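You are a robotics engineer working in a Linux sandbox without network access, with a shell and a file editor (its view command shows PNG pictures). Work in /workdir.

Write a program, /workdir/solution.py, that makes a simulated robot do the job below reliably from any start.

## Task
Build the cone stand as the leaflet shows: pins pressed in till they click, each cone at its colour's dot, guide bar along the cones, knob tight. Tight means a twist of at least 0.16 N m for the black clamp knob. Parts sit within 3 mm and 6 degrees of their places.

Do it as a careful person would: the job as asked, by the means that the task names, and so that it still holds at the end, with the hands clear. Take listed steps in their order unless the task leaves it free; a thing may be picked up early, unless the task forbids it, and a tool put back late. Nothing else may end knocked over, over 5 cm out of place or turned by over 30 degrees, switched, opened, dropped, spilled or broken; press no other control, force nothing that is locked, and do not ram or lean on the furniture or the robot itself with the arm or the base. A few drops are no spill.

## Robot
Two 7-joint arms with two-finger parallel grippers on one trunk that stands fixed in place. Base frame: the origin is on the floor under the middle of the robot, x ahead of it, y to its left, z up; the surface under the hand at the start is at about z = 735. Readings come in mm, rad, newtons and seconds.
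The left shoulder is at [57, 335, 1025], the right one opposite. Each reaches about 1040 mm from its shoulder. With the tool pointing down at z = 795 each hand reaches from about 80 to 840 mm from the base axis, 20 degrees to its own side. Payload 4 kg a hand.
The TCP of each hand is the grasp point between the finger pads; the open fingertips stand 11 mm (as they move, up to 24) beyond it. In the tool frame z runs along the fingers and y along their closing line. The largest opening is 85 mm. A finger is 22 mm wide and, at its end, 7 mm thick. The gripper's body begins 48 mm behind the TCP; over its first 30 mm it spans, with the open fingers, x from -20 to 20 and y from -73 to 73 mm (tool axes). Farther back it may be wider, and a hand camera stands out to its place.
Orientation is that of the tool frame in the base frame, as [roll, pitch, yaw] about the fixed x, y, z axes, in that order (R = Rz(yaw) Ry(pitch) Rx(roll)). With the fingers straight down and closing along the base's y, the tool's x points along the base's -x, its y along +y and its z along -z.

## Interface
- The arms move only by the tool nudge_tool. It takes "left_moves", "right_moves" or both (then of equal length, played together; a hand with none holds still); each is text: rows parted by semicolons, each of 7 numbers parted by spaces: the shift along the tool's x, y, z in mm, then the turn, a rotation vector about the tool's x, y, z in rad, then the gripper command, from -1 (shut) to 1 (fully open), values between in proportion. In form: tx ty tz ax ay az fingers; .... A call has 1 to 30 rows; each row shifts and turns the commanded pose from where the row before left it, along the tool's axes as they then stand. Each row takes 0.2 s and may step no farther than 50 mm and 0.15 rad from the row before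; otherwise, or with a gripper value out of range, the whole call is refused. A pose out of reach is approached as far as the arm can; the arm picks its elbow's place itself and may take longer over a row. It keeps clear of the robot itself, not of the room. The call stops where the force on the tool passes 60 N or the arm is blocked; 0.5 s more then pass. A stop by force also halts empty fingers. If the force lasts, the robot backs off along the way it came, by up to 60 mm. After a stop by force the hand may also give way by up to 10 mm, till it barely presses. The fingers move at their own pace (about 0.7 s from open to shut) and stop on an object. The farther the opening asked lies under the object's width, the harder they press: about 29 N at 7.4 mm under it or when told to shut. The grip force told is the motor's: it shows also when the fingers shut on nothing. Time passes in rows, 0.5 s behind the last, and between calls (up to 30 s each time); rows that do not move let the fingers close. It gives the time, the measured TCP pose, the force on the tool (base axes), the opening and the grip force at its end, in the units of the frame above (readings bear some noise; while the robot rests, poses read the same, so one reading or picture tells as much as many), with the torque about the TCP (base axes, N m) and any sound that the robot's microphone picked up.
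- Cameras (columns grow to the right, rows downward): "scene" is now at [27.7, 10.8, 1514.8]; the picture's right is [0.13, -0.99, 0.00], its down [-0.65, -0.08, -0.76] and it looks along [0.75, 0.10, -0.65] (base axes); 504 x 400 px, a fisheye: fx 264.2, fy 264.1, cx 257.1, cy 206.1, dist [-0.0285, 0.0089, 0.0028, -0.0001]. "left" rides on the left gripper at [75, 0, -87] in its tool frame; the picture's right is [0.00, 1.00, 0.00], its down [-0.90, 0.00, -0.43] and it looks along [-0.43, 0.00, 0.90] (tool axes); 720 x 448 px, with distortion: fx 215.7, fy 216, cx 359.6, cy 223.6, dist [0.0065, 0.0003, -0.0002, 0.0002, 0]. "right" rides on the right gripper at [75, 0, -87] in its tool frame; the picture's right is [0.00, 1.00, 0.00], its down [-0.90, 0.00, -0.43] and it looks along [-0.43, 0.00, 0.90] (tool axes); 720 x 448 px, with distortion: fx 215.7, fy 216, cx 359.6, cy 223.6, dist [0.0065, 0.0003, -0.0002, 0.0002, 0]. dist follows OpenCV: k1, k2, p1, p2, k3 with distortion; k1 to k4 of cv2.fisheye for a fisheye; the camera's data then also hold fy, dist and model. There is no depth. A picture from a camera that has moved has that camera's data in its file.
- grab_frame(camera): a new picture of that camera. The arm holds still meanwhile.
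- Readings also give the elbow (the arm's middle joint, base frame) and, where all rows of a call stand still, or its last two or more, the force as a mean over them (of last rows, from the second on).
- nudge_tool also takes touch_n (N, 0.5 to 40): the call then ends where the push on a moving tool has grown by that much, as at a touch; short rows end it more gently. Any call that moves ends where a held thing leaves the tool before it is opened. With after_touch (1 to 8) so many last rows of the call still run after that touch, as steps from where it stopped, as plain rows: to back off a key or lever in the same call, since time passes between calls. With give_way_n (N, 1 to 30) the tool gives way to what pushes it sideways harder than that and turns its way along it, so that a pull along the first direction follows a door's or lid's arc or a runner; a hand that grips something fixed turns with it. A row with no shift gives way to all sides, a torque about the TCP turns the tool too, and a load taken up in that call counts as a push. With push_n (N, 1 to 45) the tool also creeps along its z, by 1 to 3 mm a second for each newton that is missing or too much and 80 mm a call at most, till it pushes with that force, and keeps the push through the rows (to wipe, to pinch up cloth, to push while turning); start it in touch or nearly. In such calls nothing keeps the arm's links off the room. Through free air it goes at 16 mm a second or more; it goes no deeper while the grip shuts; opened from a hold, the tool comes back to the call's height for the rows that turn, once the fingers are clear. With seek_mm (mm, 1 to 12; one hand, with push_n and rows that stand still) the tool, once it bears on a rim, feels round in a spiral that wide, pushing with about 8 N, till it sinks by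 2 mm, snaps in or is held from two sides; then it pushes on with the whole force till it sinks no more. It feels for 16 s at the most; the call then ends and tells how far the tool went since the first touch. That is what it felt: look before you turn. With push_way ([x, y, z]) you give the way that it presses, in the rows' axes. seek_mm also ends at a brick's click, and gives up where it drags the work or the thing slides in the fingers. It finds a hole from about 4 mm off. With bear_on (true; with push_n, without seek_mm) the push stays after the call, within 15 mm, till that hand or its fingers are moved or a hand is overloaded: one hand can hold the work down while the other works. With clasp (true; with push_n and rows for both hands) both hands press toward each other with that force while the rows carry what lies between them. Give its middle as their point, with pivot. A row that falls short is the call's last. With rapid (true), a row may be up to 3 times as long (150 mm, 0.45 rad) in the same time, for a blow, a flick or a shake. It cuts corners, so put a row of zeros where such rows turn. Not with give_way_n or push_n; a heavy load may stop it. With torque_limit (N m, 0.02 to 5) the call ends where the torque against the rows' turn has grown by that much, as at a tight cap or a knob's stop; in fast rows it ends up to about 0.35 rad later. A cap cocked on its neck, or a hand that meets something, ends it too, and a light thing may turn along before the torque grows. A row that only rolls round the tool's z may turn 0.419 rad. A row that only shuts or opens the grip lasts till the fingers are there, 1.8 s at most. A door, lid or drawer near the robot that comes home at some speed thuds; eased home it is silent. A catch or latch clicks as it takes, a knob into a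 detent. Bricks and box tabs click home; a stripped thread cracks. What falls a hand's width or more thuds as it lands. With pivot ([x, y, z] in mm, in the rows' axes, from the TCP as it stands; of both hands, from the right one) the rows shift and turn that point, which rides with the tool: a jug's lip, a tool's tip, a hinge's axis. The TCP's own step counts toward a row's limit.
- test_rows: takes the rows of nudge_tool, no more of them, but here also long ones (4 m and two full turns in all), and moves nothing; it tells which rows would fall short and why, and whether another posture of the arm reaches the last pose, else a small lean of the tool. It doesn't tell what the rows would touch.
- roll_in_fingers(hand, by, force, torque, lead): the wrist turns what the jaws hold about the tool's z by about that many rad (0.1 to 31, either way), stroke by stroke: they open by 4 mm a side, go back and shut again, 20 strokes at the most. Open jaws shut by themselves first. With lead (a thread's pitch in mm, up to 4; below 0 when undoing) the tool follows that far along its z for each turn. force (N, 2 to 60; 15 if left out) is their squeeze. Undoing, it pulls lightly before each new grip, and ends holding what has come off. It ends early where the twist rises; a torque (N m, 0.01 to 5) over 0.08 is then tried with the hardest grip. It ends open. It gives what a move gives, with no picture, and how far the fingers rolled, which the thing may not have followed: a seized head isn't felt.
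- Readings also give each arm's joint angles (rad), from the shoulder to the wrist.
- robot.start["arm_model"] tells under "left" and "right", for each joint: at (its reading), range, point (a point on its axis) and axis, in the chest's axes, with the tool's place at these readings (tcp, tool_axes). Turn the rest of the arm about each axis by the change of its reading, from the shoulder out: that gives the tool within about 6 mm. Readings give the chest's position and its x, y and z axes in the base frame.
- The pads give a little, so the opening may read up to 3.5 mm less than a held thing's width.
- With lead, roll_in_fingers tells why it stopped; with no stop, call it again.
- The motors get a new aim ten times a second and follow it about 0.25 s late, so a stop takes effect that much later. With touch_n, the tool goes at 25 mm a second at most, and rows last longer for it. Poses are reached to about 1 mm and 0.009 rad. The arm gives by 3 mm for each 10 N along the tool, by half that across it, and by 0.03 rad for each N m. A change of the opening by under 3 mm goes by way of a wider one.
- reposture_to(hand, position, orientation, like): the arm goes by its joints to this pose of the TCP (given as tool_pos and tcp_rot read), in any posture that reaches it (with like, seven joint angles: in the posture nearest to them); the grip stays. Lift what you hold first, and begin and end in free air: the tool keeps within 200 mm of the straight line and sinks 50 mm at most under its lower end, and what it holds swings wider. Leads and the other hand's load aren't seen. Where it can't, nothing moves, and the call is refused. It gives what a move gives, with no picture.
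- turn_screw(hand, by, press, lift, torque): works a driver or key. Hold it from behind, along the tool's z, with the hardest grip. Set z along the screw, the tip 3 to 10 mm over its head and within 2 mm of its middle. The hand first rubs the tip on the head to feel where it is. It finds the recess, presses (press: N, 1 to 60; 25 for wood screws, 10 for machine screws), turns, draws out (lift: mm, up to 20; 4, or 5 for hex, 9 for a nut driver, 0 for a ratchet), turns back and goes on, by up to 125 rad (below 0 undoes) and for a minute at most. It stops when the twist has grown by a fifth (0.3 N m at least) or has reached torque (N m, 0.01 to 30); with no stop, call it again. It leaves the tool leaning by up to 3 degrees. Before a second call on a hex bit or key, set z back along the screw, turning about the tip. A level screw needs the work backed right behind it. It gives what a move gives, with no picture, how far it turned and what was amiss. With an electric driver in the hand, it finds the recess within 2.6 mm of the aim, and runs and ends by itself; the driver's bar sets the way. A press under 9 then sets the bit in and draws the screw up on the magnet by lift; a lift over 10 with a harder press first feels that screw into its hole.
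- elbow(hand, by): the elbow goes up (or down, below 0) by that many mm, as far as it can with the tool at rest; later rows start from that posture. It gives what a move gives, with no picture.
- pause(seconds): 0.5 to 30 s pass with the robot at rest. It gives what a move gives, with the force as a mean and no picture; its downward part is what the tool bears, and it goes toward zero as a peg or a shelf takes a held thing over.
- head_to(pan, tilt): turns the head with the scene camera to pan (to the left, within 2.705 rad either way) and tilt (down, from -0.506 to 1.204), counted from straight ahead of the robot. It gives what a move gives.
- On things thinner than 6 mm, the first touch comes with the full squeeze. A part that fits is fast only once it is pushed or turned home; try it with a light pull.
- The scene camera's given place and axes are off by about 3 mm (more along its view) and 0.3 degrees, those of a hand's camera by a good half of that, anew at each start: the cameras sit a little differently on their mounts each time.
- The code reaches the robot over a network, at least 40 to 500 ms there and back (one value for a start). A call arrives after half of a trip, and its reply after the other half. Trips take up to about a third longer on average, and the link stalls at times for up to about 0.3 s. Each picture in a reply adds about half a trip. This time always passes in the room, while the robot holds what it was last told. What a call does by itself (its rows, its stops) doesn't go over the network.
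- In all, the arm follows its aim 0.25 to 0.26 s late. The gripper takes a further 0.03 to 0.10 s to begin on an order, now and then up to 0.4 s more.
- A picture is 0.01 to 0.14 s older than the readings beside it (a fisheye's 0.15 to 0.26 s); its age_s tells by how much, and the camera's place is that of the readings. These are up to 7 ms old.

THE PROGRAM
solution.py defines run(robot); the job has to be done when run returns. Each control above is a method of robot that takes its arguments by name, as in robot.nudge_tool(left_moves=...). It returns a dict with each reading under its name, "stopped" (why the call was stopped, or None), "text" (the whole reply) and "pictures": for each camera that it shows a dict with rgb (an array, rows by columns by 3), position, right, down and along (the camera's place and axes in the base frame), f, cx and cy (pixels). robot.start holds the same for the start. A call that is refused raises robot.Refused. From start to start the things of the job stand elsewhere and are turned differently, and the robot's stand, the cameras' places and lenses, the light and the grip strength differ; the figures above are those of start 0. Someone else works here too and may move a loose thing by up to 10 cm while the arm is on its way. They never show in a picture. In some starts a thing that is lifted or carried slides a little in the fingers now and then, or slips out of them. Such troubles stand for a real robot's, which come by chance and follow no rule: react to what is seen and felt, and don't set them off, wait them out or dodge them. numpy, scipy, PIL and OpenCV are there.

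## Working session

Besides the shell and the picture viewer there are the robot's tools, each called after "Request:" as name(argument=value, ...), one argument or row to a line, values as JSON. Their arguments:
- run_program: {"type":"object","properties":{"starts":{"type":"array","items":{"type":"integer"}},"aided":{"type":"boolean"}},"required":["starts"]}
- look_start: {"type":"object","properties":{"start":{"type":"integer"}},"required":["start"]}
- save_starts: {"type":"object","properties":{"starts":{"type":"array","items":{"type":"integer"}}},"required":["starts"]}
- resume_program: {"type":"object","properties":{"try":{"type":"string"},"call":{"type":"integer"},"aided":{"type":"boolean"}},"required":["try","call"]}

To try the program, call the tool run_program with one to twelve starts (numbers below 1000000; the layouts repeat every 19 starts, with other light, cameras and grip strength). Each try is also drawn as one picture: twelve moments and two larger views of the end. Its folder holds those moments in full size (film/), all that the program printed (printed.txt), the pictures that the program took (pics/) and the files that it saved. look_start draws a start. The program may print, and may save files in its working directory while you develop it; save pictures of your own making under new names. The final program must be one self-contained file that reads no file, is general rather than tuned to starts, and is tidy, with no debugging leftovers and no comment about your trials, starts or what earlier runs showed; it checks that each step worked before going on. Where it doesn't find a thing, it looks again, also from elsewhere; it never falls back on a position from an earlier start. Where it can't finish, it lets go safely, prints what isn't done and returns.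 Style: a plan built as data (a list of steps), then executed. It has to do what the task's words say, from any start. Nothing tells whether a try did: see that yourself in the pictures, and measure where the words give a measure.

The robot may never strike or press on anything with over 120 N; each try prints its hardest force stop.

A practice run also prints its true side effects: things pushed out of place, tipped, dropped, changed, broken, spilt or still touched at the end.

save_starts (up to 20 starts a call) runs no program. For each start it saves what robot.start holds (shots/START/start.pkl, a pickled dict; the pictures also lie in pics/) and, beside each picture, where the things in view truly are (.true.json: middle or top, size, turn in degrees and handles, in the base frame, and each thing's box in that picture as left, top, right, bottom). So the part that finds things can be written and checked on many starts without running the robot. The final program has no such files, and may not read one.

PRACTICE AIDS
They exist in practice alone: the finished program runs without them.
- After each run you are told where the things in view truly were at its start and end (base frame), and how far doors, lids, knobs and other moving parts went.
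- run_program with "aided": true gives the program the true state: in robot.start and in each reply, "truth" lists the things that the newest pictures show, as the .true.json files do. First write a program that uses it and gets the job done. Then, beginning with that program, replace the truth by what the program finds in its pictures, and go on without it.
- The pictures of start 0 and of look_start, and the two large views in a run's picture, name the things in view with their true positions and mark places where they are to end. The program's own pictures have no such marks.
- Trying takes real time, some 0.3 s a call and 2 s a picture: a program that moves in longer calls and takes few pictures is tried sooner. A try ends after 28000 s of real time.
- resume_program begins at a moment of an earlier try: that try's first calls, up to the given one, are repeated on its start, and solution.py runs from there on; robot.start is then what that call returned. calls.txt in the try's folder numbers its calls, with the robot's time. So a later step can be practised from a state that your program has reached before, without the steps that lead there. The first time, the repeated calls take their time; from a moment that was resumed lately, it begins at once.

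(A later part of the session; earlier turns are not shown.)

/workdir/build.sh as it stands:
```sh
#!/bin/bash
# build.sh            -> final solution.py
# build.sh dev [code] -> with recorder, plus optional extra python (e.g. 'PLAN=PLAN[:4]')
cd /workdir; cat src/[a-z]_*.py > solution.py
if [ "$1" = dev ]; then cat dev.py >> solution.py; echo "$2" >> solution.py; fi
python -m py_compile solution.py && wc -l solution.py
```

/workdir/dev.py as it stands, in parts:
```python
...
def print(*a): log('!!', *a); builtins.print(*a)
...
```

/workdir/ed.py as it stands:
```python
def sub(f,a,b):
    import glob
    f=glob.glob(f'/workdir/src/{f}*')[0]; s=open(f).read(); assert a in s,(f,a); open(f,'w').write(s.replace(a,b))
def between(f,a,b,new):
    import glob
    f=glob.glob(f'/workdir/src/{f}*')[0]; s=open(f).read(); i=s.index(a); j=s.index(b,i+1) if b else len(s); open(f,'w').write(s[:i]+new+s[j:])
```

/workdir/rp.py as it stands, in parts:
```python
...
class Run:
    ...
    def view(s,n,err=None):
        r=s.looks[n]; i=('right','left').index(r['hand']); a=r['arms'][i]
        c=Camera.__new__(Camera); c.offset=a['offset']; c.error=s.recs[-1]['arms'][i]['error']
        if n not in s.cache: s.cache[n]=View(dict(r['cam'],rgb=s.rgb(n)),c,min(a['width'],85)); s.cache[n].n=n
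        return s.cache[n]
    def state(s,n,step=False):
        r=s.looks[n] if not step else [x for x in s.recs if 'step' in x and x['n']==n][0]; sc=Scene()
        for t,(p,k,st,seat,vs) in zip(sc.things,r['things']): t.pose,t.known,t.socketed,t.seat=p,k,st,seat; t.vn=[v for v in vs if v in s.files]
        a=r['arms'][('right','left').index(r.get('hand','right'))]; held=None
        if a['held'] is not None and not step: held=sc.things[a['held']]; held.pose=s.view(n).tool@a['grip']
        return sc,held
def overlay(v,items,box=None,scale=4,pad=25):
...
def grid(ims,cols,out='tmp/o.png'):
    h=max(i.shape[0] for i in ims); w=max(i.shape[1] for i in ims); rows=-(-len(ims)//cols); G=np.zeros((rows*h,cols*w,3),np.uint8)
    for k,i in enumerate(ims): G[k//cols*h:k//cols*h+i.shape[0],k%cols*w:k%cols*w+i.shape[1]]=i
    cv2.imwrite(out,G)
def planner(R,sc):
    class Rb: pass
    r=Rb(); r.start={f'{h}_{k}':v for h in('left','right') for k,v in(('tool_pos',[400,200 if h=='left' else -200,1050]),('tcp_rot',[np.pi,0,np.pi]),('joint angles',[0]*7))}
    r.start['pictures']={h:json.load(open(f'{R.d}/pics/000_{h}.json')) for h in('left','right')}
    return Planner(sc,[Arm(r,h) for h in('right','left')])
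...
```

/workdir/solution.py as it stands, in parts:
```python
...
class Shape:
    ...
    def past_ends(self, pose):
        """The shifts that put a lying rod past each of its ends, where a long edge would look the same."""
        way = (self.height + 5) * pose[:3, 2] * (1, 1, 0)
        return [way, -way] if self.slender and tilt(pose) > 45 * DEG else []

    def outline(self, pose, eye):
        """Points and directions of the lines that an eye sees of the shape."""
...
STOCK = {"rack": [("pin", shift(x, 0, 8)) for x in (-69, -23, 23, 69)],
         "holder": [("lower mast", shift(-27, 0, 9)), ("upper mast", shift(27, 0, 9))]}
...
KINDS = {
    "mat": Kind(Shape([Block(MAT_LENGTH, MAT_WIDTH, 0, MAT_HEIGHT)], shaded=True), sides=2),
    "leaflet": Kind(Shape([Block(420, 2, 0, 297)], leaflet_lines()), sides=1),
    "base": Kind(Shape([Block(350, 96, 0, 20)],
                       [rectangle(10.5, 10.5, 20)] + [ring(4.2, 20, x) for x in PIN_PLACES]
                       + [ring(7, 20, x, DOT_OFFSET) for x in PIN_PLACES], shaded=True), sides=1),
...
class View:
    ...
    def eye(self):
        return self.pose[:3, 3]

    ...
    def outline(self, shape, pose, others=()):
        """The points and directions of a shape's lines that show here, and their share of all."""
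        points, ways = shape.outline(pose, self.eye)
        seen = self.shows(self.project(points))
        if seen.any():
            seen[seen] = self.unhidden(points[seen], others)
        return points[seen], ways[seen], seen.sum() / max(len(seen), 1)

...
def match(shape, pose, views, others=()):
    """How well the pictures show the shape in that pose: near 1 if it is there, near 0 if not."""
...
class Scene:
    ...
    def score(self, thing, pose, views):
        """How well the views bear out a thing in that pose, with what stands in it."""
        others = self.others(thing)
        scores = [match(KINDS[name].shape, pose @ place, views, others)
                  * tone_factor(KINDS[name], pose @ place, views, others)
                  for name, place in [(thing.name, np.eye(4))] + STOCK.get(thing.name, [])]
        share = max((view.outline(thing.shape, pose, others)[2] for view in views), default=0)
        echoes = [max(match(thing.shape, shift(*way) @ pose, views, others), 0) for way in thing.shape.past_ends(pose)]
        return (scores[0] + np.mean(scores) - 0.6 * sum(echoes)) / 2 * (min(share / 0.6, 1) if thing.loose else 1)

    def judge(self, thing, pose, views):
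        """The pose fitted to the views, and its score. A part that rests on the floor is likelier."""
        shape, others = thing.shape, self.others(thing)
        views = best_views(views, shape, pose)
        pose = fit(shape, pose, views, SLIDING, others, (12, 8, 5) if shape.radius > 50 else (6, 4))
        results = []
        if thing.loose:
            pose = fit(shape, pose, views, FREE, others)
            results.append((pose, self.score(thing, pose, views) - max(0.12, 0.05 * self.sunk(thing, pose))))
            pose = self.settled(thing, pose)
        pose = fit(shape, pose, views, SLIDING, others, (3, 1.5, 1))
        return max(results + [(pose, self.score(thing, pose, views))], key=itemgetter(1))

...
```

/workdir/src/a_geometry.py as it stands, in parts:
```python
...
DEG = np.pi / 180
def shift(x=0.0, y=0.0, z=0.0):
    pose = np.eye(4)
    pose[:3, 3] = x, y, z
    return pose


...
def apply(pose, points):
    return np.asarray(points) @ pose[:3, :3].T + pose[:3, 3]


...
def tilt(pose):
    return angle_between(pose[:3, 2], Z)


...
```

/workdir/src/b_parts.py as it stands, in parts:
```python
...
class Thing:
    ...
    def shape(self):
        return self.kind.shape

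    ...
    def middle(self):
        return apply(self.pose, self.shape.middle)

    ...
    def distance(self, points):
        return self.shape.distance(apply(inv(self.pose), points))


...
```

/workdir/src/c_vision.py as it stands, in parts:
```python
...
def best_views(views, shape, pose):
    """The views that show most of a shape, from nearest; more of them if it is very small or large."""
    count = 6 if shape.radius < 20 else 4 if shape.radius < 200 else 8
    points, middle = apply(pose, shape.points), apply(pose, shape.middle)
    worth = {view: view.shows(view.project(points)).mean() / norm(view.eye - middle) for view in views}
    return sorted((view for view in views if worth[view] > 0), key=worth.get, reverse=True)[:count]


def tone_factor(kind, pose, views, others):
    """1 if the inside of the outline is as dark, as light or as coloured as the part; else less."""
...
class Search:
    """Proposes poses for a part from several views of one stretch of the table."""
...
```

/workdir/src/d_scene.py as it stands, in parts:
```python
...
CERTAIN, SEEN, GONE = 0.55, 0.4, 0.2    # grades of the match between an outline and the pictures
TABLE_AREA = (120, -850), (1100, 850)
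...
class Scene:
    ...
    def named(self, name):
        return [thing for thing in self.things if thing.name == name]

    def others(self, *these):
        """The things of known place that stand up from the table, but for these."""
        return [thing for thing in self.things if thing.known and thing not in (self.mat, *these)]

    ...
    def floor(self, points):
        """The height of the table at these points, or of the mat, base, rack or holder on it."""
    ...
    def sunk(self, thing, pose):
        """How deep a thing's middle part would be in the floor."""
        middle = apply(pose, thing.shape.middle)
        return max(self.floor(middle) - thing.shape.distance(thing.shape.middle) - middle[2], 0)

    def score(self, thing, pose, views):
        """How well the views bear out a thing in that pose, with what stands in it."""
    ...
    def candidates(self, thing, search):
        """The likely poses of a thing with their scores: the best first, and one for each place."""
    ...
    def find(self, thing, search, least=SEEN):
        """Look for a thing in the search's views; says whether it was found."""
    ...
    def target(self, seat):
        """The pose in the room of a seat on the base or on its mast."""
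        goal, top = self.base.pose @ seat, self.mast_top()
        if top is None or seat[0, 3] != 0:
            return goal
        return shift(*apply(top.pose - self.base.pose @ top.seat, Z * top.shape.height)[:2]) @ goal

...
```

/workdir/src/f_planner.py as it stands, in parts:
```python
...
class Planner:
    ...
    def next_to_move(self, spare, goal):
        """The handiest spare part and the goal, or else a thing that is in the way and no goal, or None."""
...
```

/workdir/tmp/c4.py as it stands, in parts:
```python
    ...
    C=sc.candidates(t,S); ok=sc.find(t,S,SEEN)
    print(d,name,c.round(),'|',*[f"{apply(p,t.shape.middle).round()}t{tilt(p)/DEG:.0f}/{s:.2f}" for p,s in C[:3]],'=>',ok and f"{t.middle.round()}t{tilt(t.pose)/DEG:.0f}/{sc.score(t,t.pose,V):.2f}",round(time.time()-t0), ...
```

```bash
cd /workdir; grep 'find insert' runs/016_start59/log.txt | head -5 | cut -c1-130; cat > tmp/c9.py <<'E'
exec(open('rp.py').read())
R=Run('016_start59'); steps=[r for r in R.recs if 'step' in r]
ns=[n for n in sorted(R.looks) if n>steps[1]['n']][:14]; sc,_=R.state(steps[2]['n'],True)
V=[R.view(n) for n in ns]; S=Search(V,*TABLE_AREA,3); ins=sc.named('insert'); true=[t.pose for t in ins]; sc.named('knob')[0].known=False
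for t in ins: t.known=False; t.pose=None
ims=[]
for t in ins:
    C=sc.candidates(t,S); print(*[f"{apply(p,t.shape.middle).round()}t{tilt(p)/DEG:.0f}/{s:.2f}" for p,s in C[:4]]); sc.find(t,S,CERTAIN); print('  ->',t.middle,tilt(t.pose)/DEG)
ims=[overlay(v,[(t.shape,t.pose)],pad=45,scale=3) for v in t.views[:3]]
for p in true:
    W=best_views(V,t.shape,p); print(apply(p,t.shape.middle),sc.score(t,p,W),tone_factor(t.kind,p,W,sc.others(*ins)))
ims+=[overlay(v,[(t.shape,p)],pad=45,scale=3) for v in W[:3]]
grid(ims,3)
E
python - < tmp/c9.py
```

```text
  find insert True [500.3 143.3 758. ] t0.0 ERR [0.3 0.3 0. ] t0 0.84
  find insert True [354.3 147.1 758. ] t0.0 ERR [0.3 0.1 0. ] t0 0.79
  find insert True [ 504.5 -560.6  752. ] t0.0 ERR [ 0.5 -1.6  0. ] t0 0.73
  find insert True [724.6 236.9 752. ] t0.0 ERR [ 0.6 -0.1  0. ] t0 0.60
[500. 143. 758.]t0/0.84 [354. 147. 758.]t0/0.79 [ 504. -561.  752.]t0/0.72 [725. 237. 752.]t0/0.59
  -> [500.3 143.3 758. ] 0.00011459665254114654
[354. 147. 758.]t0/0.79 [ 504. -561.  752.]t0/0.72 [725. 237. 752.]t0/0.59 [ 313. -355.  757.]t102/0.57
  -> [354.3 147.1 758. ] 0.00011459347208369784
[ 504. -561.  752.]t0/0.72 [725. 237. 752.]t0/0.59 [ 313. -355.  757.]t102/0.57 [313. 239. 757.]t102/0.48
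  -> [ 504.5 -560.5  752. ] 0.00011459665254114654
[725. 237. 752.]t0/0.59 [ 313. -355.  757.]t102/0.57 [313. 239. 757.]t102/0.48 [ 313. -321.  754.]t99/0.29
  -> [724.5 236.8 752. ] 0.00011459347208369784
[500.3 143.3 758. ] 0.0 1.0
[354.3 147.1 758. ] 0.0 1.0
[ 504.5 -560.6  752. ] 0.0 1.0
[724.6 236.9 752. ] 0.5949113326667385 1.0
```

View /workdir/tmp/o.png

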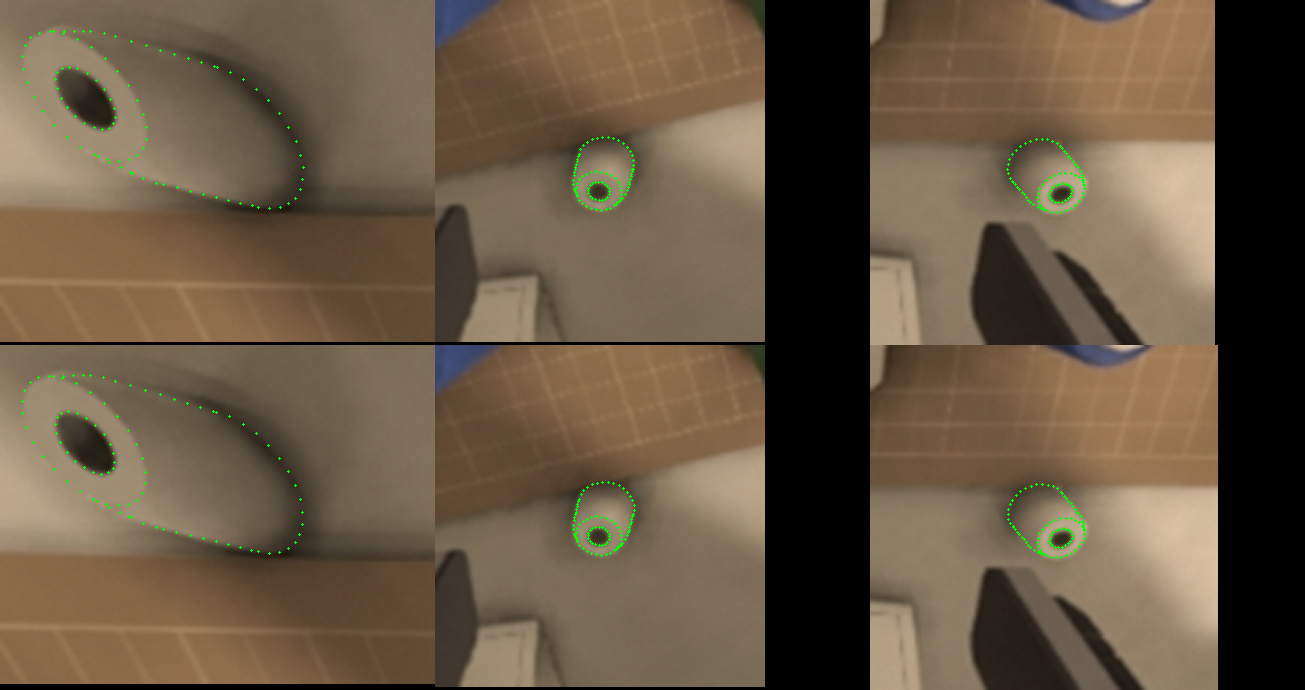

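```bash
cd /workdir; cat > tmp/c9.py <<'E'
exec(open('rp.py').read())
R=Run('016_start59'); steps=[r for r in R.recs if 'step' in r]
ns=[n for n in sorted(R.looks) if n>steps[1]['n']][:14]; sc,_=R.state(steps[2]['n'],True)
V=[R.view(n) for n in ns]; t=sc.named('insert')[0]; ims=[]; print(sc.mat.middle)
for y in (-355,239):
    p=shift(313,y,740); ims+=[overlay(v,[(t.shape,p)],pad=70,scale=2) for v in best_views(V,t.shape,p)[:2]]
grid(ims,4)
lo=[]
for d in glob.glob('runs/01[5-7]*'):
    R=Run(d); steps=[r for r in R.recs if 'step' in r]
    if len(steps)>2:
        sc,_=R.state(steps[2]['n'],True); lo.append((round(min(t.middle[0] for t in sc.things if t.loose and t.known)-sc.mat.middle[0]+190),d[-2:]))
print(sorted(lo)[:8])
E
python - < tmp/c9.py
```

```text
[514.3 -55.3 738. ]
[(-14, '90'), (10, '65'), (12, '64'), (12, '74'), (13, '58'), (13, '75'), (13, '75'), (14, '70')]
```

View /workdir/tmp/o.png

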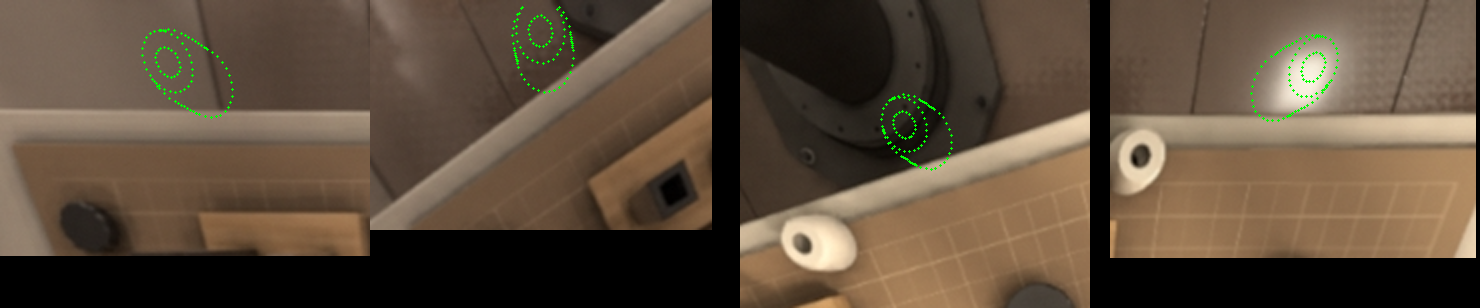

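```bash
cd /workdir; cat > tmp/e6.py <<'E'
from ed import *
sub('a_','put a lying rod past','put a lying part past')
sub('a_','if self.slender and tilt(pose) > 45 * DEG','if tilt(pose) > 50 * DEG')
between('d_','''        others = self.others(thing)
        scores = [match(KINDS''','    def judge(','''        shape, others = thing.shape, self.others(thing)
        scores = [match(KINDS[name].shape, pose @ place, views, others)
                  * tone_factor(KINDS[name], pose @ place, views, others)
                  for name, place in [(thing.name, np.eye(4))] + STOCK.get(thing.name, [])]
        echo = sum(max(match(shape, shift(*way) @ pose, views, others), 0) for way in shape.past_ends(pose))
        share = max((view.outline(shape, pose, others)[2] for view in views), default=0)
        return ((scores[0] + np.mean(scores)) / 2 - 0.3 * echo) * (min(share / 0.6, 1) if thing.loose else 1)

''')
E
python - < tmp/e6.py; ./build.sh; awk 'length>118' solution.py; sed -i 's/^for d in ds\[int.*/for k in sys.argv[1:]: one(ds[int(k)])/' tmp/b7.py; (timeout 570 python - 2 8 14 16 12 < tmp/b7.py > tmp/o0.txt &  timeout 570 python - 4 7 13 18 11 < tmp/b7.py > tmp/o1.txt; wait); cat tmp/o0.txt tmp/o1.txt | sed 's/mat [^|]*//; s/  */ /g' | cut -c1-200
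```

```text
1965 solution.py
016_start59 2 111 
015_start65 8 101 
017_start90 14 93 | MISS insert | knob [-0.6 -1.8 -2.3] t45/45 0.59
016_start73 16 111 | knob [ 0.8 -0.6 -3.2] t0/45 0.68
017_start69 12 129 | pad [-0.1 0.3 -0.4] t31/0 0.69
016_start61 4 99 
016_start64 7 100 | knob [-0.2 -1.3 -1.3] t0/10 0.79
017_start70 13 92 | knob [1.8 0.8 3.9] t37/31 0.68
017_start75 18 101 
016_start68 11 106 | leaflet [7. 0.6 0. ] t30/30 0.61
```

```bash
cd /workdir; grep -E 'find (pad|red)' runs/017_start69/log.txt runs/017_start50/log.txt runs/019_start31/log.txt runs/018_start31/log.txt | sed 's/  */ /g; s/runs.//; s/.log.txt//' | grep -v 'pad.*t0.0 .* 0\.[789]' | cut -c1-130; grep -E 'find (insert|knob)' runs/017_start90/log.txt | head -8 | sed 's/  */ /g'| cut -c1-130;  grep -E 'find (knob)' runs/016_start73/log.txt | head -3 | sed 's/  */ /g'| cut -c1-130
```

```text
017_start69: find red cone True [ 516.7 -562.7 770.1] t77.1 ERR [-0.3 1.3 0.1] t78 0.72
017_start69: find pad False - 0.00
017_start69: find pad True [ 499.9 -590.6 741. ] t0.0 ERR [-0.1 0.4 0. ] t0 0.69
017_start50: find red cone False - 0.00
017_start50: find pad False - 0.00
017_start50: find red cone False - 0.00
017_start50: find red cone True [ 518. -564.3 768.1] t79.1 ERR [ 1. -0.3 -1.9] t78 0.60
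017_start50: find pad True [ 500.5 -591.1 741. ] t0.0 ERR [-0.5 -0.1 0. ] t0 0.65
019_start31: find red cone True [ 517.5 -563.6 770.1] t78.0 ERR [0.5 0.4 0.1] t78 0.73
019_start31: find pad False - 0.00
018_start31: find red cone True [ 517.7 -564.1 769.7] t78.2 ERR [ 0.7 -0.1 -0.3] t78 0.75
018_start31: find pad False - 0.00
 find insert True [ 375.8 -129. 758. ] t0.0 ERR [-0.2 0. 0. ] t0 0.84
 find insert True [633.2 27.2 758. ] t0.0 ERR [0.2 0.2 0. ] t0 0.82
 find insert True [484.1 180.1 758. ] t0.0 ERR [0.1 0.1 0. ] t0 0.82
 find insert True [ 263.7 -362.1 761. ] t79.3 ERR [-112.3 -233.1 3. ] t0 0.58
 find knob True [ 416.5 -507.6 749.7] t45.0 0.56
 find insert True [ 250. -471.4 752.5] t90.0 ERR [-291. -276.4 -37.5] t0 0.59
 find insert False [ 250.1 -471.7 752.5] t90.0 ERR [-290.9 -276.7 -37.5] t0 0.00
 find insert False [ 250.1 -471.7 752.5] t90.0 ERR [-290.9 -276.7 -37.5] t0 0.00
 find knob True [ 358.3 -447. 753.2] t45.0 0.69
 find knob True [ 359.4 -447.4 750. ] t0.0 0.62
```

```bash
cd /workdir; cat > tmp/c9.py <<'E'
exec(open('rp.py').read())
R=Run('017_start69'); steps=[r for r in R.recs if 'step' in r]
ns=[n for n in sorted(R.looks) if n>steps[1]['n']][:14]; sc,_=R.state(steps[2]['n'],True)
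V=[R.view(n) for n in ns]; S=Search(V,*TABLE_AREA,3); ins=sc.named('pad'); true=[t.pose for t in ins]
for t in ins: t.known=False; t.pose=None
for t in ins:
    C=sc.candidates(t,S); print(*[f"{apply(p,t.shape.middle).round()}t{tilt(p)/DEG:.0f}/{s:.2f}" for p,s in C[:4]]); print(sc.find(t,S,CERTAIN) and ('  ->',t.middle,tilt(t.pose)/DEG))
W=best_views(V,t.shape,true[-1]); o=sc.others(t)
for p in (true[-1],t.pose): print(sc.score(t,p,W),[(round(v.outline(t.shape,p,o)[2],2),round(match(t.shape,p,[v],o),2)) for v in W])
grid([overlay(v,[(t.shape,true[-1]),(t.shape,t.pose)],pad=35,scale=3) for v in W],4)
P=planner(R,sc); c=P.next_to_move([t],sc.target(shift(55,0,20))); print(c and c[0].name)
E
python - < tmp/c9.py
```

```text
[684. 155. 747.]t0/0.90 [403. 269. 747.]t0/0.88 [ 552. -335.  747.]t0/0.82 [ 500. -591.  741.]t0/0.50
('  ->', array([683.9, 154.5, 747. ]), 0.00011459665254114654)
[403. 269. 747.]t0/0.88 [ 552. -335.  747.]t0/0.82 [ 500. -591.  741.]t0/0.50 [699. 670. 741.]t0/0.30
('  ->', array([402.8, 269.3, 747. ]), 0.00011459347208369784)
[ 552. -335.  747.]t0/0.82 [ 500. -591.  741.]t0/0.50 [699. 670. 741.]t0/0.30 [301. 303. 753.]t12/0.27
('  ->', array([ 551.8, -335.1,  747. ]), 0.00011459665254114654)
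[ 500. -591.  741.]t0/0.50 [699. 670. 741.]t0/0.30 [301. 303. 753.]t12/0.27
('  ->', array([ 500.1, -591. ,  740.2]), 30.828467357811856)
0.5189721218557829 [(np.float64(0.25), 0.65), (np.float64(0.49), 0.5), (np.float64(0.5), 0.47), (np.float64(0.3), 0.59)]
0.6922886728448301 [(np.float64(0.41), 0.75), (np.float64(0.59), 0.68), (np.float64(0.52), 0.52), (np.float64(0.32), 0.51)]
red cone
```

View /workdir/tmp/o.png

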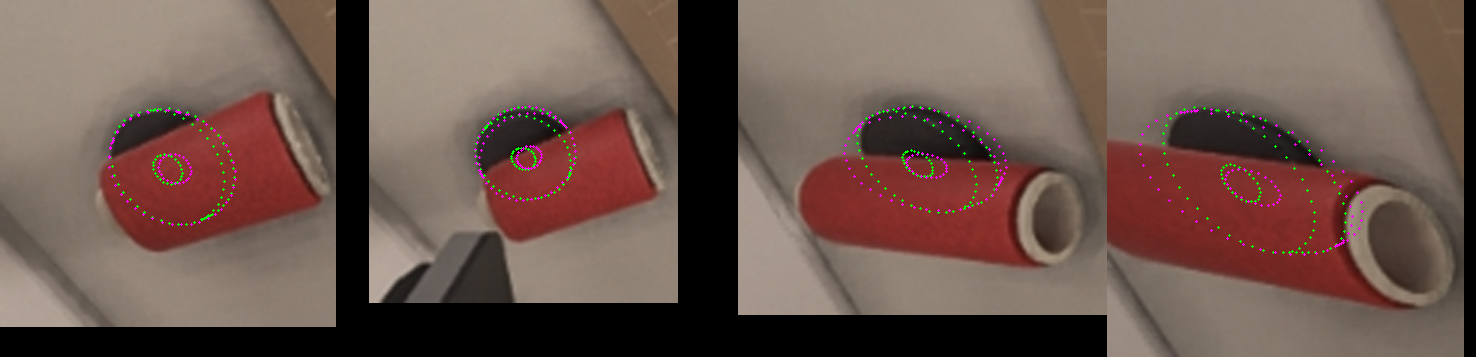

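```bash
cd /workdir; cat > tmp/e7.py <<'E'
from ed import *
between('d_','    def sunk(','    def score(','''    def sunk(self, thing, pose):
        """How deep a thing's middle part or its lowest point would be in the floor."""
        middle, points = apply(pose, thing.shape.middle), apply(pose, thing.shape.points)
        return max(self.floor(middle) - thing.shape.distance(thing.shape.middle) - middle[2],
                   self.floor(points).min() - points[:, 2].min(), 0)

''')
E
python - < tmp/e7.py; python - < tmp/c9.py 2>&1 | sed -n '7,8p'; ./build.sh dev "DEV.update(limit=4200, hard=4500); at_start((375, -30.8, 1042.5), pin_drill)"
```

```text
[ 500. -591.  741.]t0/0.50 [699. 670. 741.]t0/0.30 [301. 303. 753.]t12/0.27
False
2083 solution.py
```

Request:
run_program(
  starts=[27,102,106,107,108,109,111,118],
  aided=true,
)

```text
start 27: the program ran to its end; ended at 2947 s after 815 calls; force stops 0; side effects: none; picture: runs/020_start27/film.png
truly, at the start (base frame, mm): cone stand base middle [540.0, 40.0, 751.0], turned -90.0 degrees; grey felt pad middle [570.0, 502.0, 744.0], turned -15.0 degrees; white cone insert middle [646.0, -90.0, 758.0], turned 51.0 degrees; yellow overlock cone middle [571.0, -196.0, 789.0], turned -61.0 degrees; grey felt pad middle [656.0, 400.0, 747.0], turned -6.0 degrees; white cone insert middle [302.0, -204.0, 758.0], turned 77.0 degrees; green overlock cone middle [494.0, 369.0, 789.0], turned 102.0 degrees; grey felt pad middle [411.0, -402.0, 747.0], turned -173.0 degrees; white cone insert middle [288.0, 377.0, 757.0], turned -136.0 degrees; red overlock cone middle [536.0, -315.0, 789.0], turned 77.0 degrees; grey felt pad middle [669.0, -418.0, 744.0], turned -75.0 degrees; white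 cone insert middle [544.0, 265.0, 758.0], turned -171.0 degrees; blue overlock cone middle [728.0, 318.0, 759.0], turned -90.0 degrees; black lower mast middle [365.0, -252.0, 804.0], turned -90.0 degrees; silver upper mast middle [365.0, -198.0, 806.0], turned -90.0 degrees; thread guide bar middle [431.0, -38.0, 747.0], turned 92.0 degrees
truly, at the end (base frame, mm): cone stand base middle [540.0, 40.0, 751.0], turned -90.0 degrees; white cone insert middle [646.0, -90.0, 758.0], turned 51.0 degrees; yellow overlock cone middle [571.0, -196.0, 789.0], turned -61.0 degrees; grey felt pad middle [656.0, 400.0, 747.0], turned -6.0 degrees; white cone insert middle [302.0, -204.0, 758.0], turned 77.0 degrees; grey felt pad middle [411.0, -402.0, 747.0], turned -173.0 degrees; white cone insert middle [288.0, 377.0, 757.0], turned -136.0 degrees; red overlock cone middle [536.0, -315.0, 789.0], turned 77.0 degrees; grey felt pad middle [669.0, -418.0, 744.0], turned -75.0 degrees; white cone insert middle [544.0, 265.0, 758.0], turned -171.0 degrees; blue overlock cone middle [728.0, 318.0, 759.0], turned -90.0 degrees; black lower mast middle [365.0, -252.0, 804.0], turned -90.0 degrees; silver upper mast middle [365.0, -198.0, 806.0], turned -90.0 degrees; thread guide bar middle [431.0, -38.0, 747.0], turned 92.0 degrees; cone pin middle [361.0, 204.0, 786.0], turned -90.0 degrees; cone pin middle [336.0, -45.0, 778.0], turned -112.0 degrees
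pin at +135 mm: the pin slipped out of the right hand
pin at +135 mm: the pin by its ends can't be reached from above
pin at +55 mm: the pin slipped out of the right hand
pin at +55 mm: the pin slipped out of the right hand
pin at +55 mm: the pin by its ends can't be reached from above
pin at +55 mm: the base is not where it was
pin at +55 mm: the pin is not where it was
lf.side, position=goal[:3, 3].tolist(),
                        orientation=Rotation.from_matrix(goal[:3, :3]).as_euler("xyz").tolist(),
                        like=[float(angle) for angle in joints])
  File "solution.py", line 1113, in call
    self.reply = getattr(self.robot, control)(**arguments)
                 ~~~~~~~~~~~~~~~~~~~~~~~~~~~~^^^^^^^^^^^^^
  File "solution.py", line 1993, in f
    if time.time() - T0 > DEV.get('hard', 5400): raise RuntimeError('dev time limit')
                                                 ^^^^^^^^^^^^^^^^^^^^^^^^^^^^^^^^^^^^
RuntimeError: dev time limit

clock 2946.5 real 4507 cpu 1284 MB 431

start 102: the program ran to its end; ended at 611 s after 251 calls; force stops 0; side effects: os holder is still touched; picture: runs/020_start102/film.png
truly, at the start (base frame, mm): cone stand base middle [540.0, 40.0, 751.0], turned -90.0 degrees; grey felt pad middle [517.0, 315.0, 747.0], turned -88.0 degrees; white cone insert middle [287.0, 23.0, 756.0], turned 77.0 degrees; yellow overlock cone middle [575.0, -282.0, 789.0], turned -75.0 degrees; grey felt pad middle [368.0, 332.0, 747.0], turned 51.0 degrees; white cone insert middle [287.0, -270.0, 756.0], turned 97.0 degrees; green overlock cone middle [511.0, 473.0, 789.0], turned -26.0 degrees; grey felt pad middle [675.0, -211.0, 744.0], turned 91.0 degrees; white cone insert middle [641.0, 89.0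, 758.0], turned 89.0 degrees; red overlock cone middle [600.0, -474.0, 759.0], turned -3.0 degrees; grey felt pad middle [344.0, -88.0, 747.0], turned 30.0 degrees; white cone insert middle [521.0, 388.0, 758.0], turned -114.0 degrees; blue overlock cone middle [653.0, 348.0, 789.0], turned -147.0 degrees; black lower mast middle [365.0, -252.0, 804.0], turned -90.0 degrees; silver upper mast middle [365.0, -198.0, 806.0], turned -90.0 degrees; thread guide bar middle [440.0, 40.0, 747.0], turned -90.0 degrees
truly, at the end (base frame, mm): cone stand base middle [540.0, 40.0, 751.0], turned -90.0 degrees; grey felt pad middle [541.0, 175.0, 767.0], turned -88.0 degrees; white cone insert middle [541.0, -15.0, 790.0], turned 165.0 degrees; yellow overlock cone middle [575.0, -282.0, 789.0], turned -75.0 degrees; grey felt pad middle [540.0, 95.0, 767.0], turned 6.0 degrees; white cone insert middle [287.0, -271.0, 813.0], turned 97.0 degrees; green overlock cone middle [511.0, 473.0, 789.0], turned -26.0 degrees; grey felt pad middle [540.0, -95.0, 767.0], turned 113.0 degrees; white cone insert middle [541.0, -95.0, 790.0], turned 89.0 degrees; red overlock cone middle [600.0, -474.0, 759.0], turned -3.0 degrees; grey felt pad middle [540.0, -15.0, 767.0], turned 30.0 degrees; white cone insert middle [540.0, 174.0, 790.0], turned -114.0 degrees; blue overlock cone middle [653.0, 348.0, 789.0], turned -147.0 degrees; black lower mast middle [365.0, -252.0, 804.0], turned -90.0 degrees; silver upper mast middle [365.0, -198.0, 806.0], turned -90.0 degrees; thread guide bar middle [440.0, 40.0, 747.0], turned -90.0 degrees
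insert at -55 mm: the right hand has no free way
insert at -55 mm: the right hand has no free way
insert at -55 mm: the right hand has no free way
insert at -55 mm: the right hand has no free way
insert at -55 mm: the right hand has no free way
insert at -55 mm: the right hand has no free way
insert at -55 mm: the right hand has no free way
insert at -55 mm: the right hand has no free way
Not done: insert at -55 mm; red cone at its dot; yellow cone at its dot; green cone at its dot; blue cone at its dot; black mast into the base; silver mast into the black one; guide bar onto the mast; knob onto the stud; knob tight; guide bar along the cones
clock 611.3 real 1675 cpu 231 MB 280

start 106: the program ran to its end; ended at 1445 s after 510 calls; force stops 0; side effects: none; picture: runs/020_start106/film.png
truly, at the start (base frame, mm): cone stand base middle [498.0, 22.0, 751.0], turned -90.0 degrees; grey felt pad middle [406.0, 394.0, 747.0], turned -110.0 degrees; white cone insert middle [273.0, -120.0, 758.0], turned 5.0 degrees; yellow overlock cone middle [603.0, -279.0, 789.0], turned -3.0 degrees; grey felt pad middle [574.0, 427.0, 747.0], turned 100.0 degrees; white cone insert middle [322.0, -367.0, 758.0], turned 31.0 degrees; green overlock cone middle [534.0, 327.0, 789.0], turned -59.0 degrees; grey felt pad middle [421.0, -473.0, 741.0], turned 95.0 degrees; white cone insert middle [302.0, 498.0, 752.0], turned -151.0 degrees; red overlock cone middle [579.0, -382.0, 789.0], turned -40.0 degrees; grey felt pad middle [478.0, -360.0, 747.0], turned 174.0 degrees; white cone insert middle [598.0, 99.0, 758.0], turned -84.0 degrees; blue overlock cone middle [433.0, 274.0, 789.0], turned 46.0 degrees; black lower mast middle [321.0, -269.0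, 804.0], turned -90.0 degrees; silver upper mast middle [321.0, -215.0, 806.0], turned -90.0 degrees; thread guide bar middle [414.0, 57.0, 747.0], turned -92.0 degrees
truly, at the end (base frame, mm): cone stand base middle [498.0, 22.0, 751.0], turned -90.0 degrees; grey felt pad middle [497.0, -32.0, 767.0], turned -170.0 degrees; yellow overlock cone middle [500.0, 157.0, 821.0], turned -3.0 degrees; grey felt pad middle [499.0, 157.0, 767.0], turned 55.0 degrees; green overlock cone middle [499.0, 77.0, 821.0], turned -104.0 degrees; grey felt pad middle [498.0, 77.0, 767.0], turned 154.0 degrees; red overlock cone middle [498.0, -32.0, 821.0], turned -40.0 degrees; grey felt pad middle [497.0, -113.0, 767.0], turned 174.0 degrees; blue overlock cone middle [497.0, -113.0, 821.0], turned 16.0 degrees; black lower mast middle [498.0, 23.0, 802.0], turned -2.0 degrees; silver upper mast middle [498.0, 23.0, 899.0], turned -89.0 degrees; thread guide bar middle [498.0, 23.0, 937.0], turned -91.0 degrees; black clamp knob middle [498.0, 23.0, 952.0], turned 172.0 degrees; mast holder middle [321.0, -241.0, 752.0], turned -90.0 degrees
The cone stand is built.
clock 1444.6 real 3657 cpu 362 MB 388

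start 107: the program ran to its end; ended at 1644 s after 589 calls; force stops 0; side effects: none; picture: runs/020_start107/film.png
truly, at the start (base frame, mm): cone stand base middle [590.0, -60.0, 751.0], turned -90.0 degrees; grey felt pad middle [403.0, 268.0, 747.0], turned -19.0 degrees; white cone insert middle [677.0, -89.0, 758.0], turned 158.0 degrees; yellow overlock cone middle [726.0, -388.0, 786.0], turned -125.0 degrees; grey felt pad middle [684.0, 154.0, 747.0], turned -9.0 degrees; white cone insert middle [389.0, -203.0, 758.0], turned 107.0 degrees; green overlock cone middle [642.0, 333.0, 789.0], turned -178.0 degrees; grey felt pad middle [501.0, -591.0, 741.0], turned -82.0 degrees; white cone insert middle [569.0, 391.0, 756.0], turned -147.0 degrees; red overlock cone middle [517.0, -564.0, 770.0], turned -2.0 degrees; grey felt pad middle [552.0, -336.0, 747.0], turned -126.0 degrees; white cone insert middle [371.0, 349.0, 758.0], turned 161.0 degrees; blue overlock cone middle [574.0, 212.0, 789.0], turned -102.0 degrees; black lower mast middle [415.0, -352.0, 804.0], turned -90.0 degrees; silver upper mast middle [415.0, -298.0, 806.0], turned -90.0 degrees; thread guide bar middle [490.0, -60.0, 747.0], turned -90.0 degrees
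truly, at the end (base frame, mm): cone stand base middle [590.0, -60.0, 751.0], turned -90.0 degrees; grey felt pad middle [590.0, 75.0, 767.0], turned -35.0 degrees; yellow overlock cone middle [590.0, 75.0, 821.0], turned -125.0 degrees; grey felt pad middle [590.0, -114.0, 767.0], turned -31.0 degrees; green overlock cone middle [591.0, -5.0, 821.0], turned 137.0 degrees; grey felt pad middle [590.0, -5.0, 767.0], turned -37.0 degrees; red overlock cone middle [590.0, -115.0, 821.0], turned 96.0 degrees; grey felt pad middle [590.0, -195.0, 767.0], turned -96.0 degrees; blue overlock cone middle [591.0, -195.0, 821.0], turned -98.0 degrees; black lower mast middle [590.0, -60.0, 802.0], turned 0.0 degrees; silver upper mast middle [590.0, -60.0, 899.0], turned -87.0 degrees; thread guide bar middle [590.0, -60.0, 937.0], turned -91.0 degrees; black clamp knob middle [590.0, -60.0, 952.0], turned 102.0 degrees; mast holder middle [415.0, -325.0, 752.0], turned -90.0 degrees
insert at +135 mm: the insert slipped out of the right hand
insert at +55 mm: the insert slipped out of the right hand
The cone stand is built.
clock 1643.9 real 3865 cpu 453 MB 391

start 108: the program ran to its end; ended at 1659 s after 615 calls; force stops 0; side effects: none; picture: runs/020_start108/film.png
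truly, at the start (base frame, mm): cone stand base middle [490.0, 140.0, 751.0], turned -90.0 degrees; grey felt pad middle [617.0, 527.0, 745.0], turned -139.0 degrees; white cone insert middle [434.0, -180.0, 758.0], turned -2.0 degrees; yellow overlock cone middle [537.0, -176.0, 789.0], turned -143.0 degrees; grey felt pad middle [480.0, 383.0, 747.0], turned -66.0 degrees; white cone insert middle [411.0, -86.0, 758.0], turned -65.0 degrees; green overlock cone middle [409.0, 542.0, 789.0], turned 47.0 degrees; grey felt pad middle [315.0, -289.0, 747.0], turned 86.0 degrees; white cone insert middle [511.0, 561.0, 758.0], turned 34.0 degrees; red overlock cone middle [492.0, -376.0, 783.0], turned 147.0 degrees; grey felt pad middle [587.0, 95.0, 747.0], turned 103.0 degrees; white cone insert middle [290.0, 597.0, 755.0], turned -15.0 degrees; blue overlock cone middle [583.0, 421.0, 789.0], turned -52.0 degrees; black lower mast middle [315.0, -152.0, 804.0], turned -90.0 degrees; silver upper mast middle [315.0, -98.0, 806.0], turned -90.0 degrees; thread guide bar middle [390.0, 140.0, 747.0], turned -90.0 degrees
truly, at the end (base frame, mm): cone stand base middle [490.0, 140.0, 751.0], turned -90.0 degrees; grey felt pad middle [490.0, 275.0, 767.0], turned 171.0 degrees; yellow overlock cone middle [491.0, 274.0, 821.0], turned -143.0 degrees; grey felt pad middle [490.0, 85.0, 767.0], turned -65.0 degrees; green overlock cone middle [490.0, 194.0, 821.0], turned -28.0 degrees; grey felt pad middle [490.0, 195.0, 767.0], turned 116.0 degrees; red overlock cone middle [489.0, 84.0, 821.0], turned 148.0 degrees; grey felt pad middle [490.0, 6.0, 767.0], turned 87.0 degrees; blue overlock cone middle [491.0, 5.0, 821.0], turned -112.0 degrees; black lower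 mast middle [490.0, 140.0, 802.0], turned -2.0 degrees; silver upper mast middle [490.0, 140.0, 899.0], turned -88.0 degrees; thread guide bar middle [490.0, 140.0, 937.0], turned -90.0 degrees; black clamp knob middle [490.0, 140.0, 952.0], turned 130.0 degrees; mast holder middle [315.0, -126.0, 752.0], turned -90.0 degrees
The cone stand is built.
clock 1658.5 real 3961 cpu 441 MB 400

start 109: the program ran to its end; ended at 1604 s after 597 calls; force stops 0; side effects: none; picture: runs/020_start109/film.png
truly, at the start (base frame, mm): cone stand base middle [540.0, -60.0, 751.0], turned -90.0 degrees; grey felt pad middle [488.0, 304.0, 747.0], turned 157.0 degrees; white cone insert middle [633.0, 27.0, 758.0], turned 9.0 degrees; yellow overlock cone middle [525.0, -310.0, 789.0], turned -173.0 degrees; grey felt pad middle [356.0, 235.0, 747.0], turned 25.0 degrees; white cone insert middle [376.0, -129.0, 758.0], turned 180.0 degrees; green overlock cone middle [596.0, 454.0, 760.0], turned 170.0 degrees; grey felt pad middle [541.0, -428.0, 747.0], turned 4.0 degrees; white cone insert middle [484.0, 180.0, 758.0], turned 100.0 degrees; red overlock cone middle [611.0, -525.0, 786.0], turned -122.0 degrees; grey felt pad middle [305.0, -491.0, 747.0], turned -100.0 degrees; white cone insert middle [460.0, 458.0, 752.0], turned -26.0 degrees; blue overlock cone middle [574.0, 188.0, 789.0], turned -134.0 degrees; black lower mast middle [365.0, -352.0, 804.0], turned -90.0 degrees; silver upper mast middle [365.0, -298.0, 806.0], turned -90.0 degrees; thread guide bar middle [440.0, -60.0, 747.0], turned -90.0 degrees
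truly, at the end (base frame, mm): cone stand base middle [540.0, -60.0, 751.0], turned -90.0 degrees; grey felt pad middle [540.0, 76.0, 767.0], turned 127.0 degrees; yellow overlock cone middle [540.0, 75.0, 821.0], turned -170.0 degrees; green overlock cone middle [541.0, -5.0, 821.0], turned 122.0 degrees; grey felt pad middle [541.0, -195.0, 767.0], turned 34.0 degrees; red overlock cone middle [539.0, -114.0, 821.0], turned -117.0 degrees; grey felt pad middle [540.0, -5.0, 767.0], turned -26.0 degrees; blue overlock cone middle [540.0, -196.0, 821.0], turned -177.0 degrees; black lower mast middle [540.0, -60.0, 802.0], turned -2.0 degrees; silver upper mast middle [540.0, -60.0, 899.0], turned -88.0 degrees; thread guide bar middle [540.0, -60.0, 937.0], turned -90.0 degrees; black clamp knob middle [540.0, -60.0, 952.0], turned -12.0 degrees; mast holder middle [365.0, -326.0, 752.0], turned -90.0 degrees
pin at +135 mm: the pin slipped out of the right hand
pin at +135 mm: the pin didn't click
pad at +55 mm: the pad has slid to its end in the left hand
The cone stand is built.
clock 1603.8 real 4094 cpu 457 MB 279

start 111: the program ran to its end; ended at 1336 s after 511 calls; force stops 0; side effects: none; picture: runs/020_start111/film.png
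truly, at the start (base frame, mm): cone stand base middle [590.0, -60.0, 751.0], turned -90.0 degrees; grey felt pad middle [404.0, 206.0, 747.0], turned 91.0 degrees; white cone insert middle [687.0, 20.0, 758.0], turned -153.0 degrees; yellow overlock cone middle [604.0, -347.0, 789.0], turned 85.0 degrees; grey felt pad middle [560.0, 362.0, 747.0], turned -123.0 degrees; white cone insert middle [692.0, -229.0, 758.0], turned -65.0 degrees; green overlock cone middle [657.0, 332.0, 789.0], turned -89.0 degrees; grey felt pad middle [382.0, -520.0, 744.0], turned -86.0 degrees; white cone insert middle [690.0, 130.0, 758.0], turned 149.0 degrees; red overlock cone middle [598.0, -573.0, 760.0], turned 159.0 degrees; grey felt pad middle [694.0, -476.0, 747.0], turned -114.0 degrees; white cone insert middle [628.0, 240.0, 758.0], turned -109.0 degrees; blue overlock cone middle [534.0, 183.0, 789.0], turned -165.0 degrees; black lower mast middle [415.0, -352.0, 804.0], turned -90.0 degrees; silver upper mast middle [415.0, -298.0, 806.0], turned -90.0 degrees; thread guide bar middle [513.0, -77.0, 747.0], turned 88.0 degrees
truly, at the end (base frame, mm): cone stand base middle [590.0, -60.0, 751.0], turned -90.0 degrees; grey felt pad middle [590.0, -115.0, 767.0], turned 60.0 degrees; yellow overlock cone middle [590.0, 74.0, 821.0], turned 85.0 degrees; grey felt pad middle [591.0, 75.0, 767.0], turned -122.0 degrees; green overlock cone middle [591.0, -6.0, 821.0], turned -135.0 degrees; grey felt pad middle [590.0, -5.0, 767.0], turned -81.0 degrees; red overlock cone middle [590.0, -115.0, 821.0], turned 15.0 degrees; grey felt pad middle [590.0, -195.0, 767.0], turned -70.0 degrees; blue overlock cone middle [590.0, -196.0, 821.0], turned -165.0 degrees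; black lower mast middle [590.0, -60.0, 802.0], turned -2.0 degrees; silver upper mast middle [590.0, -60.0, 899.0], turned -89.0 degrees; thread guide bar middle [590.0, -60.0, 937.0], turned -91.0 degrees; black clamp knob middle [590.0, -60.0, 952.0], turned 29.0 degrees; mast holder middle [415.0, -325.0, 752.0], turned -90.0 degrees
The cone stand is built.
clock 1336.4 real 3741 cpu 345 MB 280

start 118: the program ran to its end; ended at 1638 s after 561 calls; force stops 0; side effects: none; picture: runs/020_start118/film.png
truly, at the start (base frame, mm): cone stand base middle [640.0, -110.0, 751.0], turned -90.0 degrees; grey felt pad middle [471.0, 173.0, 747.0], turned -148.0 degrees; white cone insert middle [403.0, -288.0, 758.0], turned 85.0 degrees; yellow overlock cone middle [591.0, -358.0, 789.0], turned 175.0 degrees; grey felt pad middle [570.0, 401.0, 741.0], turned 71.0 degrees; white cone insert middle [565.0, -426.0, 758.0], turned 58.0 degrees; green overlock cone middle [663.0, 403.0, 760.0], turned 170.0 degrees; grey felt pad middle [489.0, -498.0, 747.0], turned -89.0 degrees; white cone insert middle [750.0, 138.0, 758.0], turned 18.0 degrees; red overlock cone middle [701.0, -546.0, 789.0], turned 48.0 degrees; grey felt pad middle [758.0, -346.0, 746.0], turned 37.0 degrees; white cone insert middle [434.0, 402.0, 752.0], turned 70.0 degrees; blue overlock cone middle [664.0, 125.0, 789.0], turned -105.0 degrees; black lower mast middle [465.0, -402.0, 804.0], turned -90.0 degrees; silver upper mast middle [465.0, -348.0, 806.0], turned -90.0 degrees; thread guide bar middle [540.0, -110.0, 747.0], turned -90.0 degrees
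truly, at the end (base frame, mm): cone stand base middle [640.0, -110.0, 751.0], turned -90.0 degrees; yellow overlock cone middle [641.0, 25.0, 821.0], turned 175.0 degrees; grey felt pad middle [640.0, -55.0, 767.0], turned 27.0 degrees; green overlock cone middle [641.0, -55.0, 821.0], turned -177.0 degrees; grey felt pad middle [640.0, -165.0, 767.0], turned -30.0 degrees; red overlock cone middle [641.0, -164.0, 821.0], turned 49.0 degrees; grey felt pad middle [640.0, -245.0, 767.0], turned 64.0 degrees; blue overlock cone middle [641.0, -245.0, 821.0], turned -105.0 degrees; black lower mast middle [640.0, -110.0, 802.0], turned -1.0 degrees; silver upper mast middle [640.0, -110.0, 899.0], turned -87.0 degrees; thread guide bar middle [640.0, -110.0, 937.0], turned -90.0 degrees; black clamp knob middle [640.0, -110.0, 952.0], turned -32.0 degrees; mast holder middle [465.0, -375.0, 752.0], turned -90.0 degrees
silver mast into the black one: the upper mast slipped out of the right hand
silver mast into the black one: the upper mast can't be put there as it is held
guide bar onto the mast: the bar slipped out of the left hand
The cone stand is built.
clock 1637.6 real 4034 cpu 449 MB 280
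```

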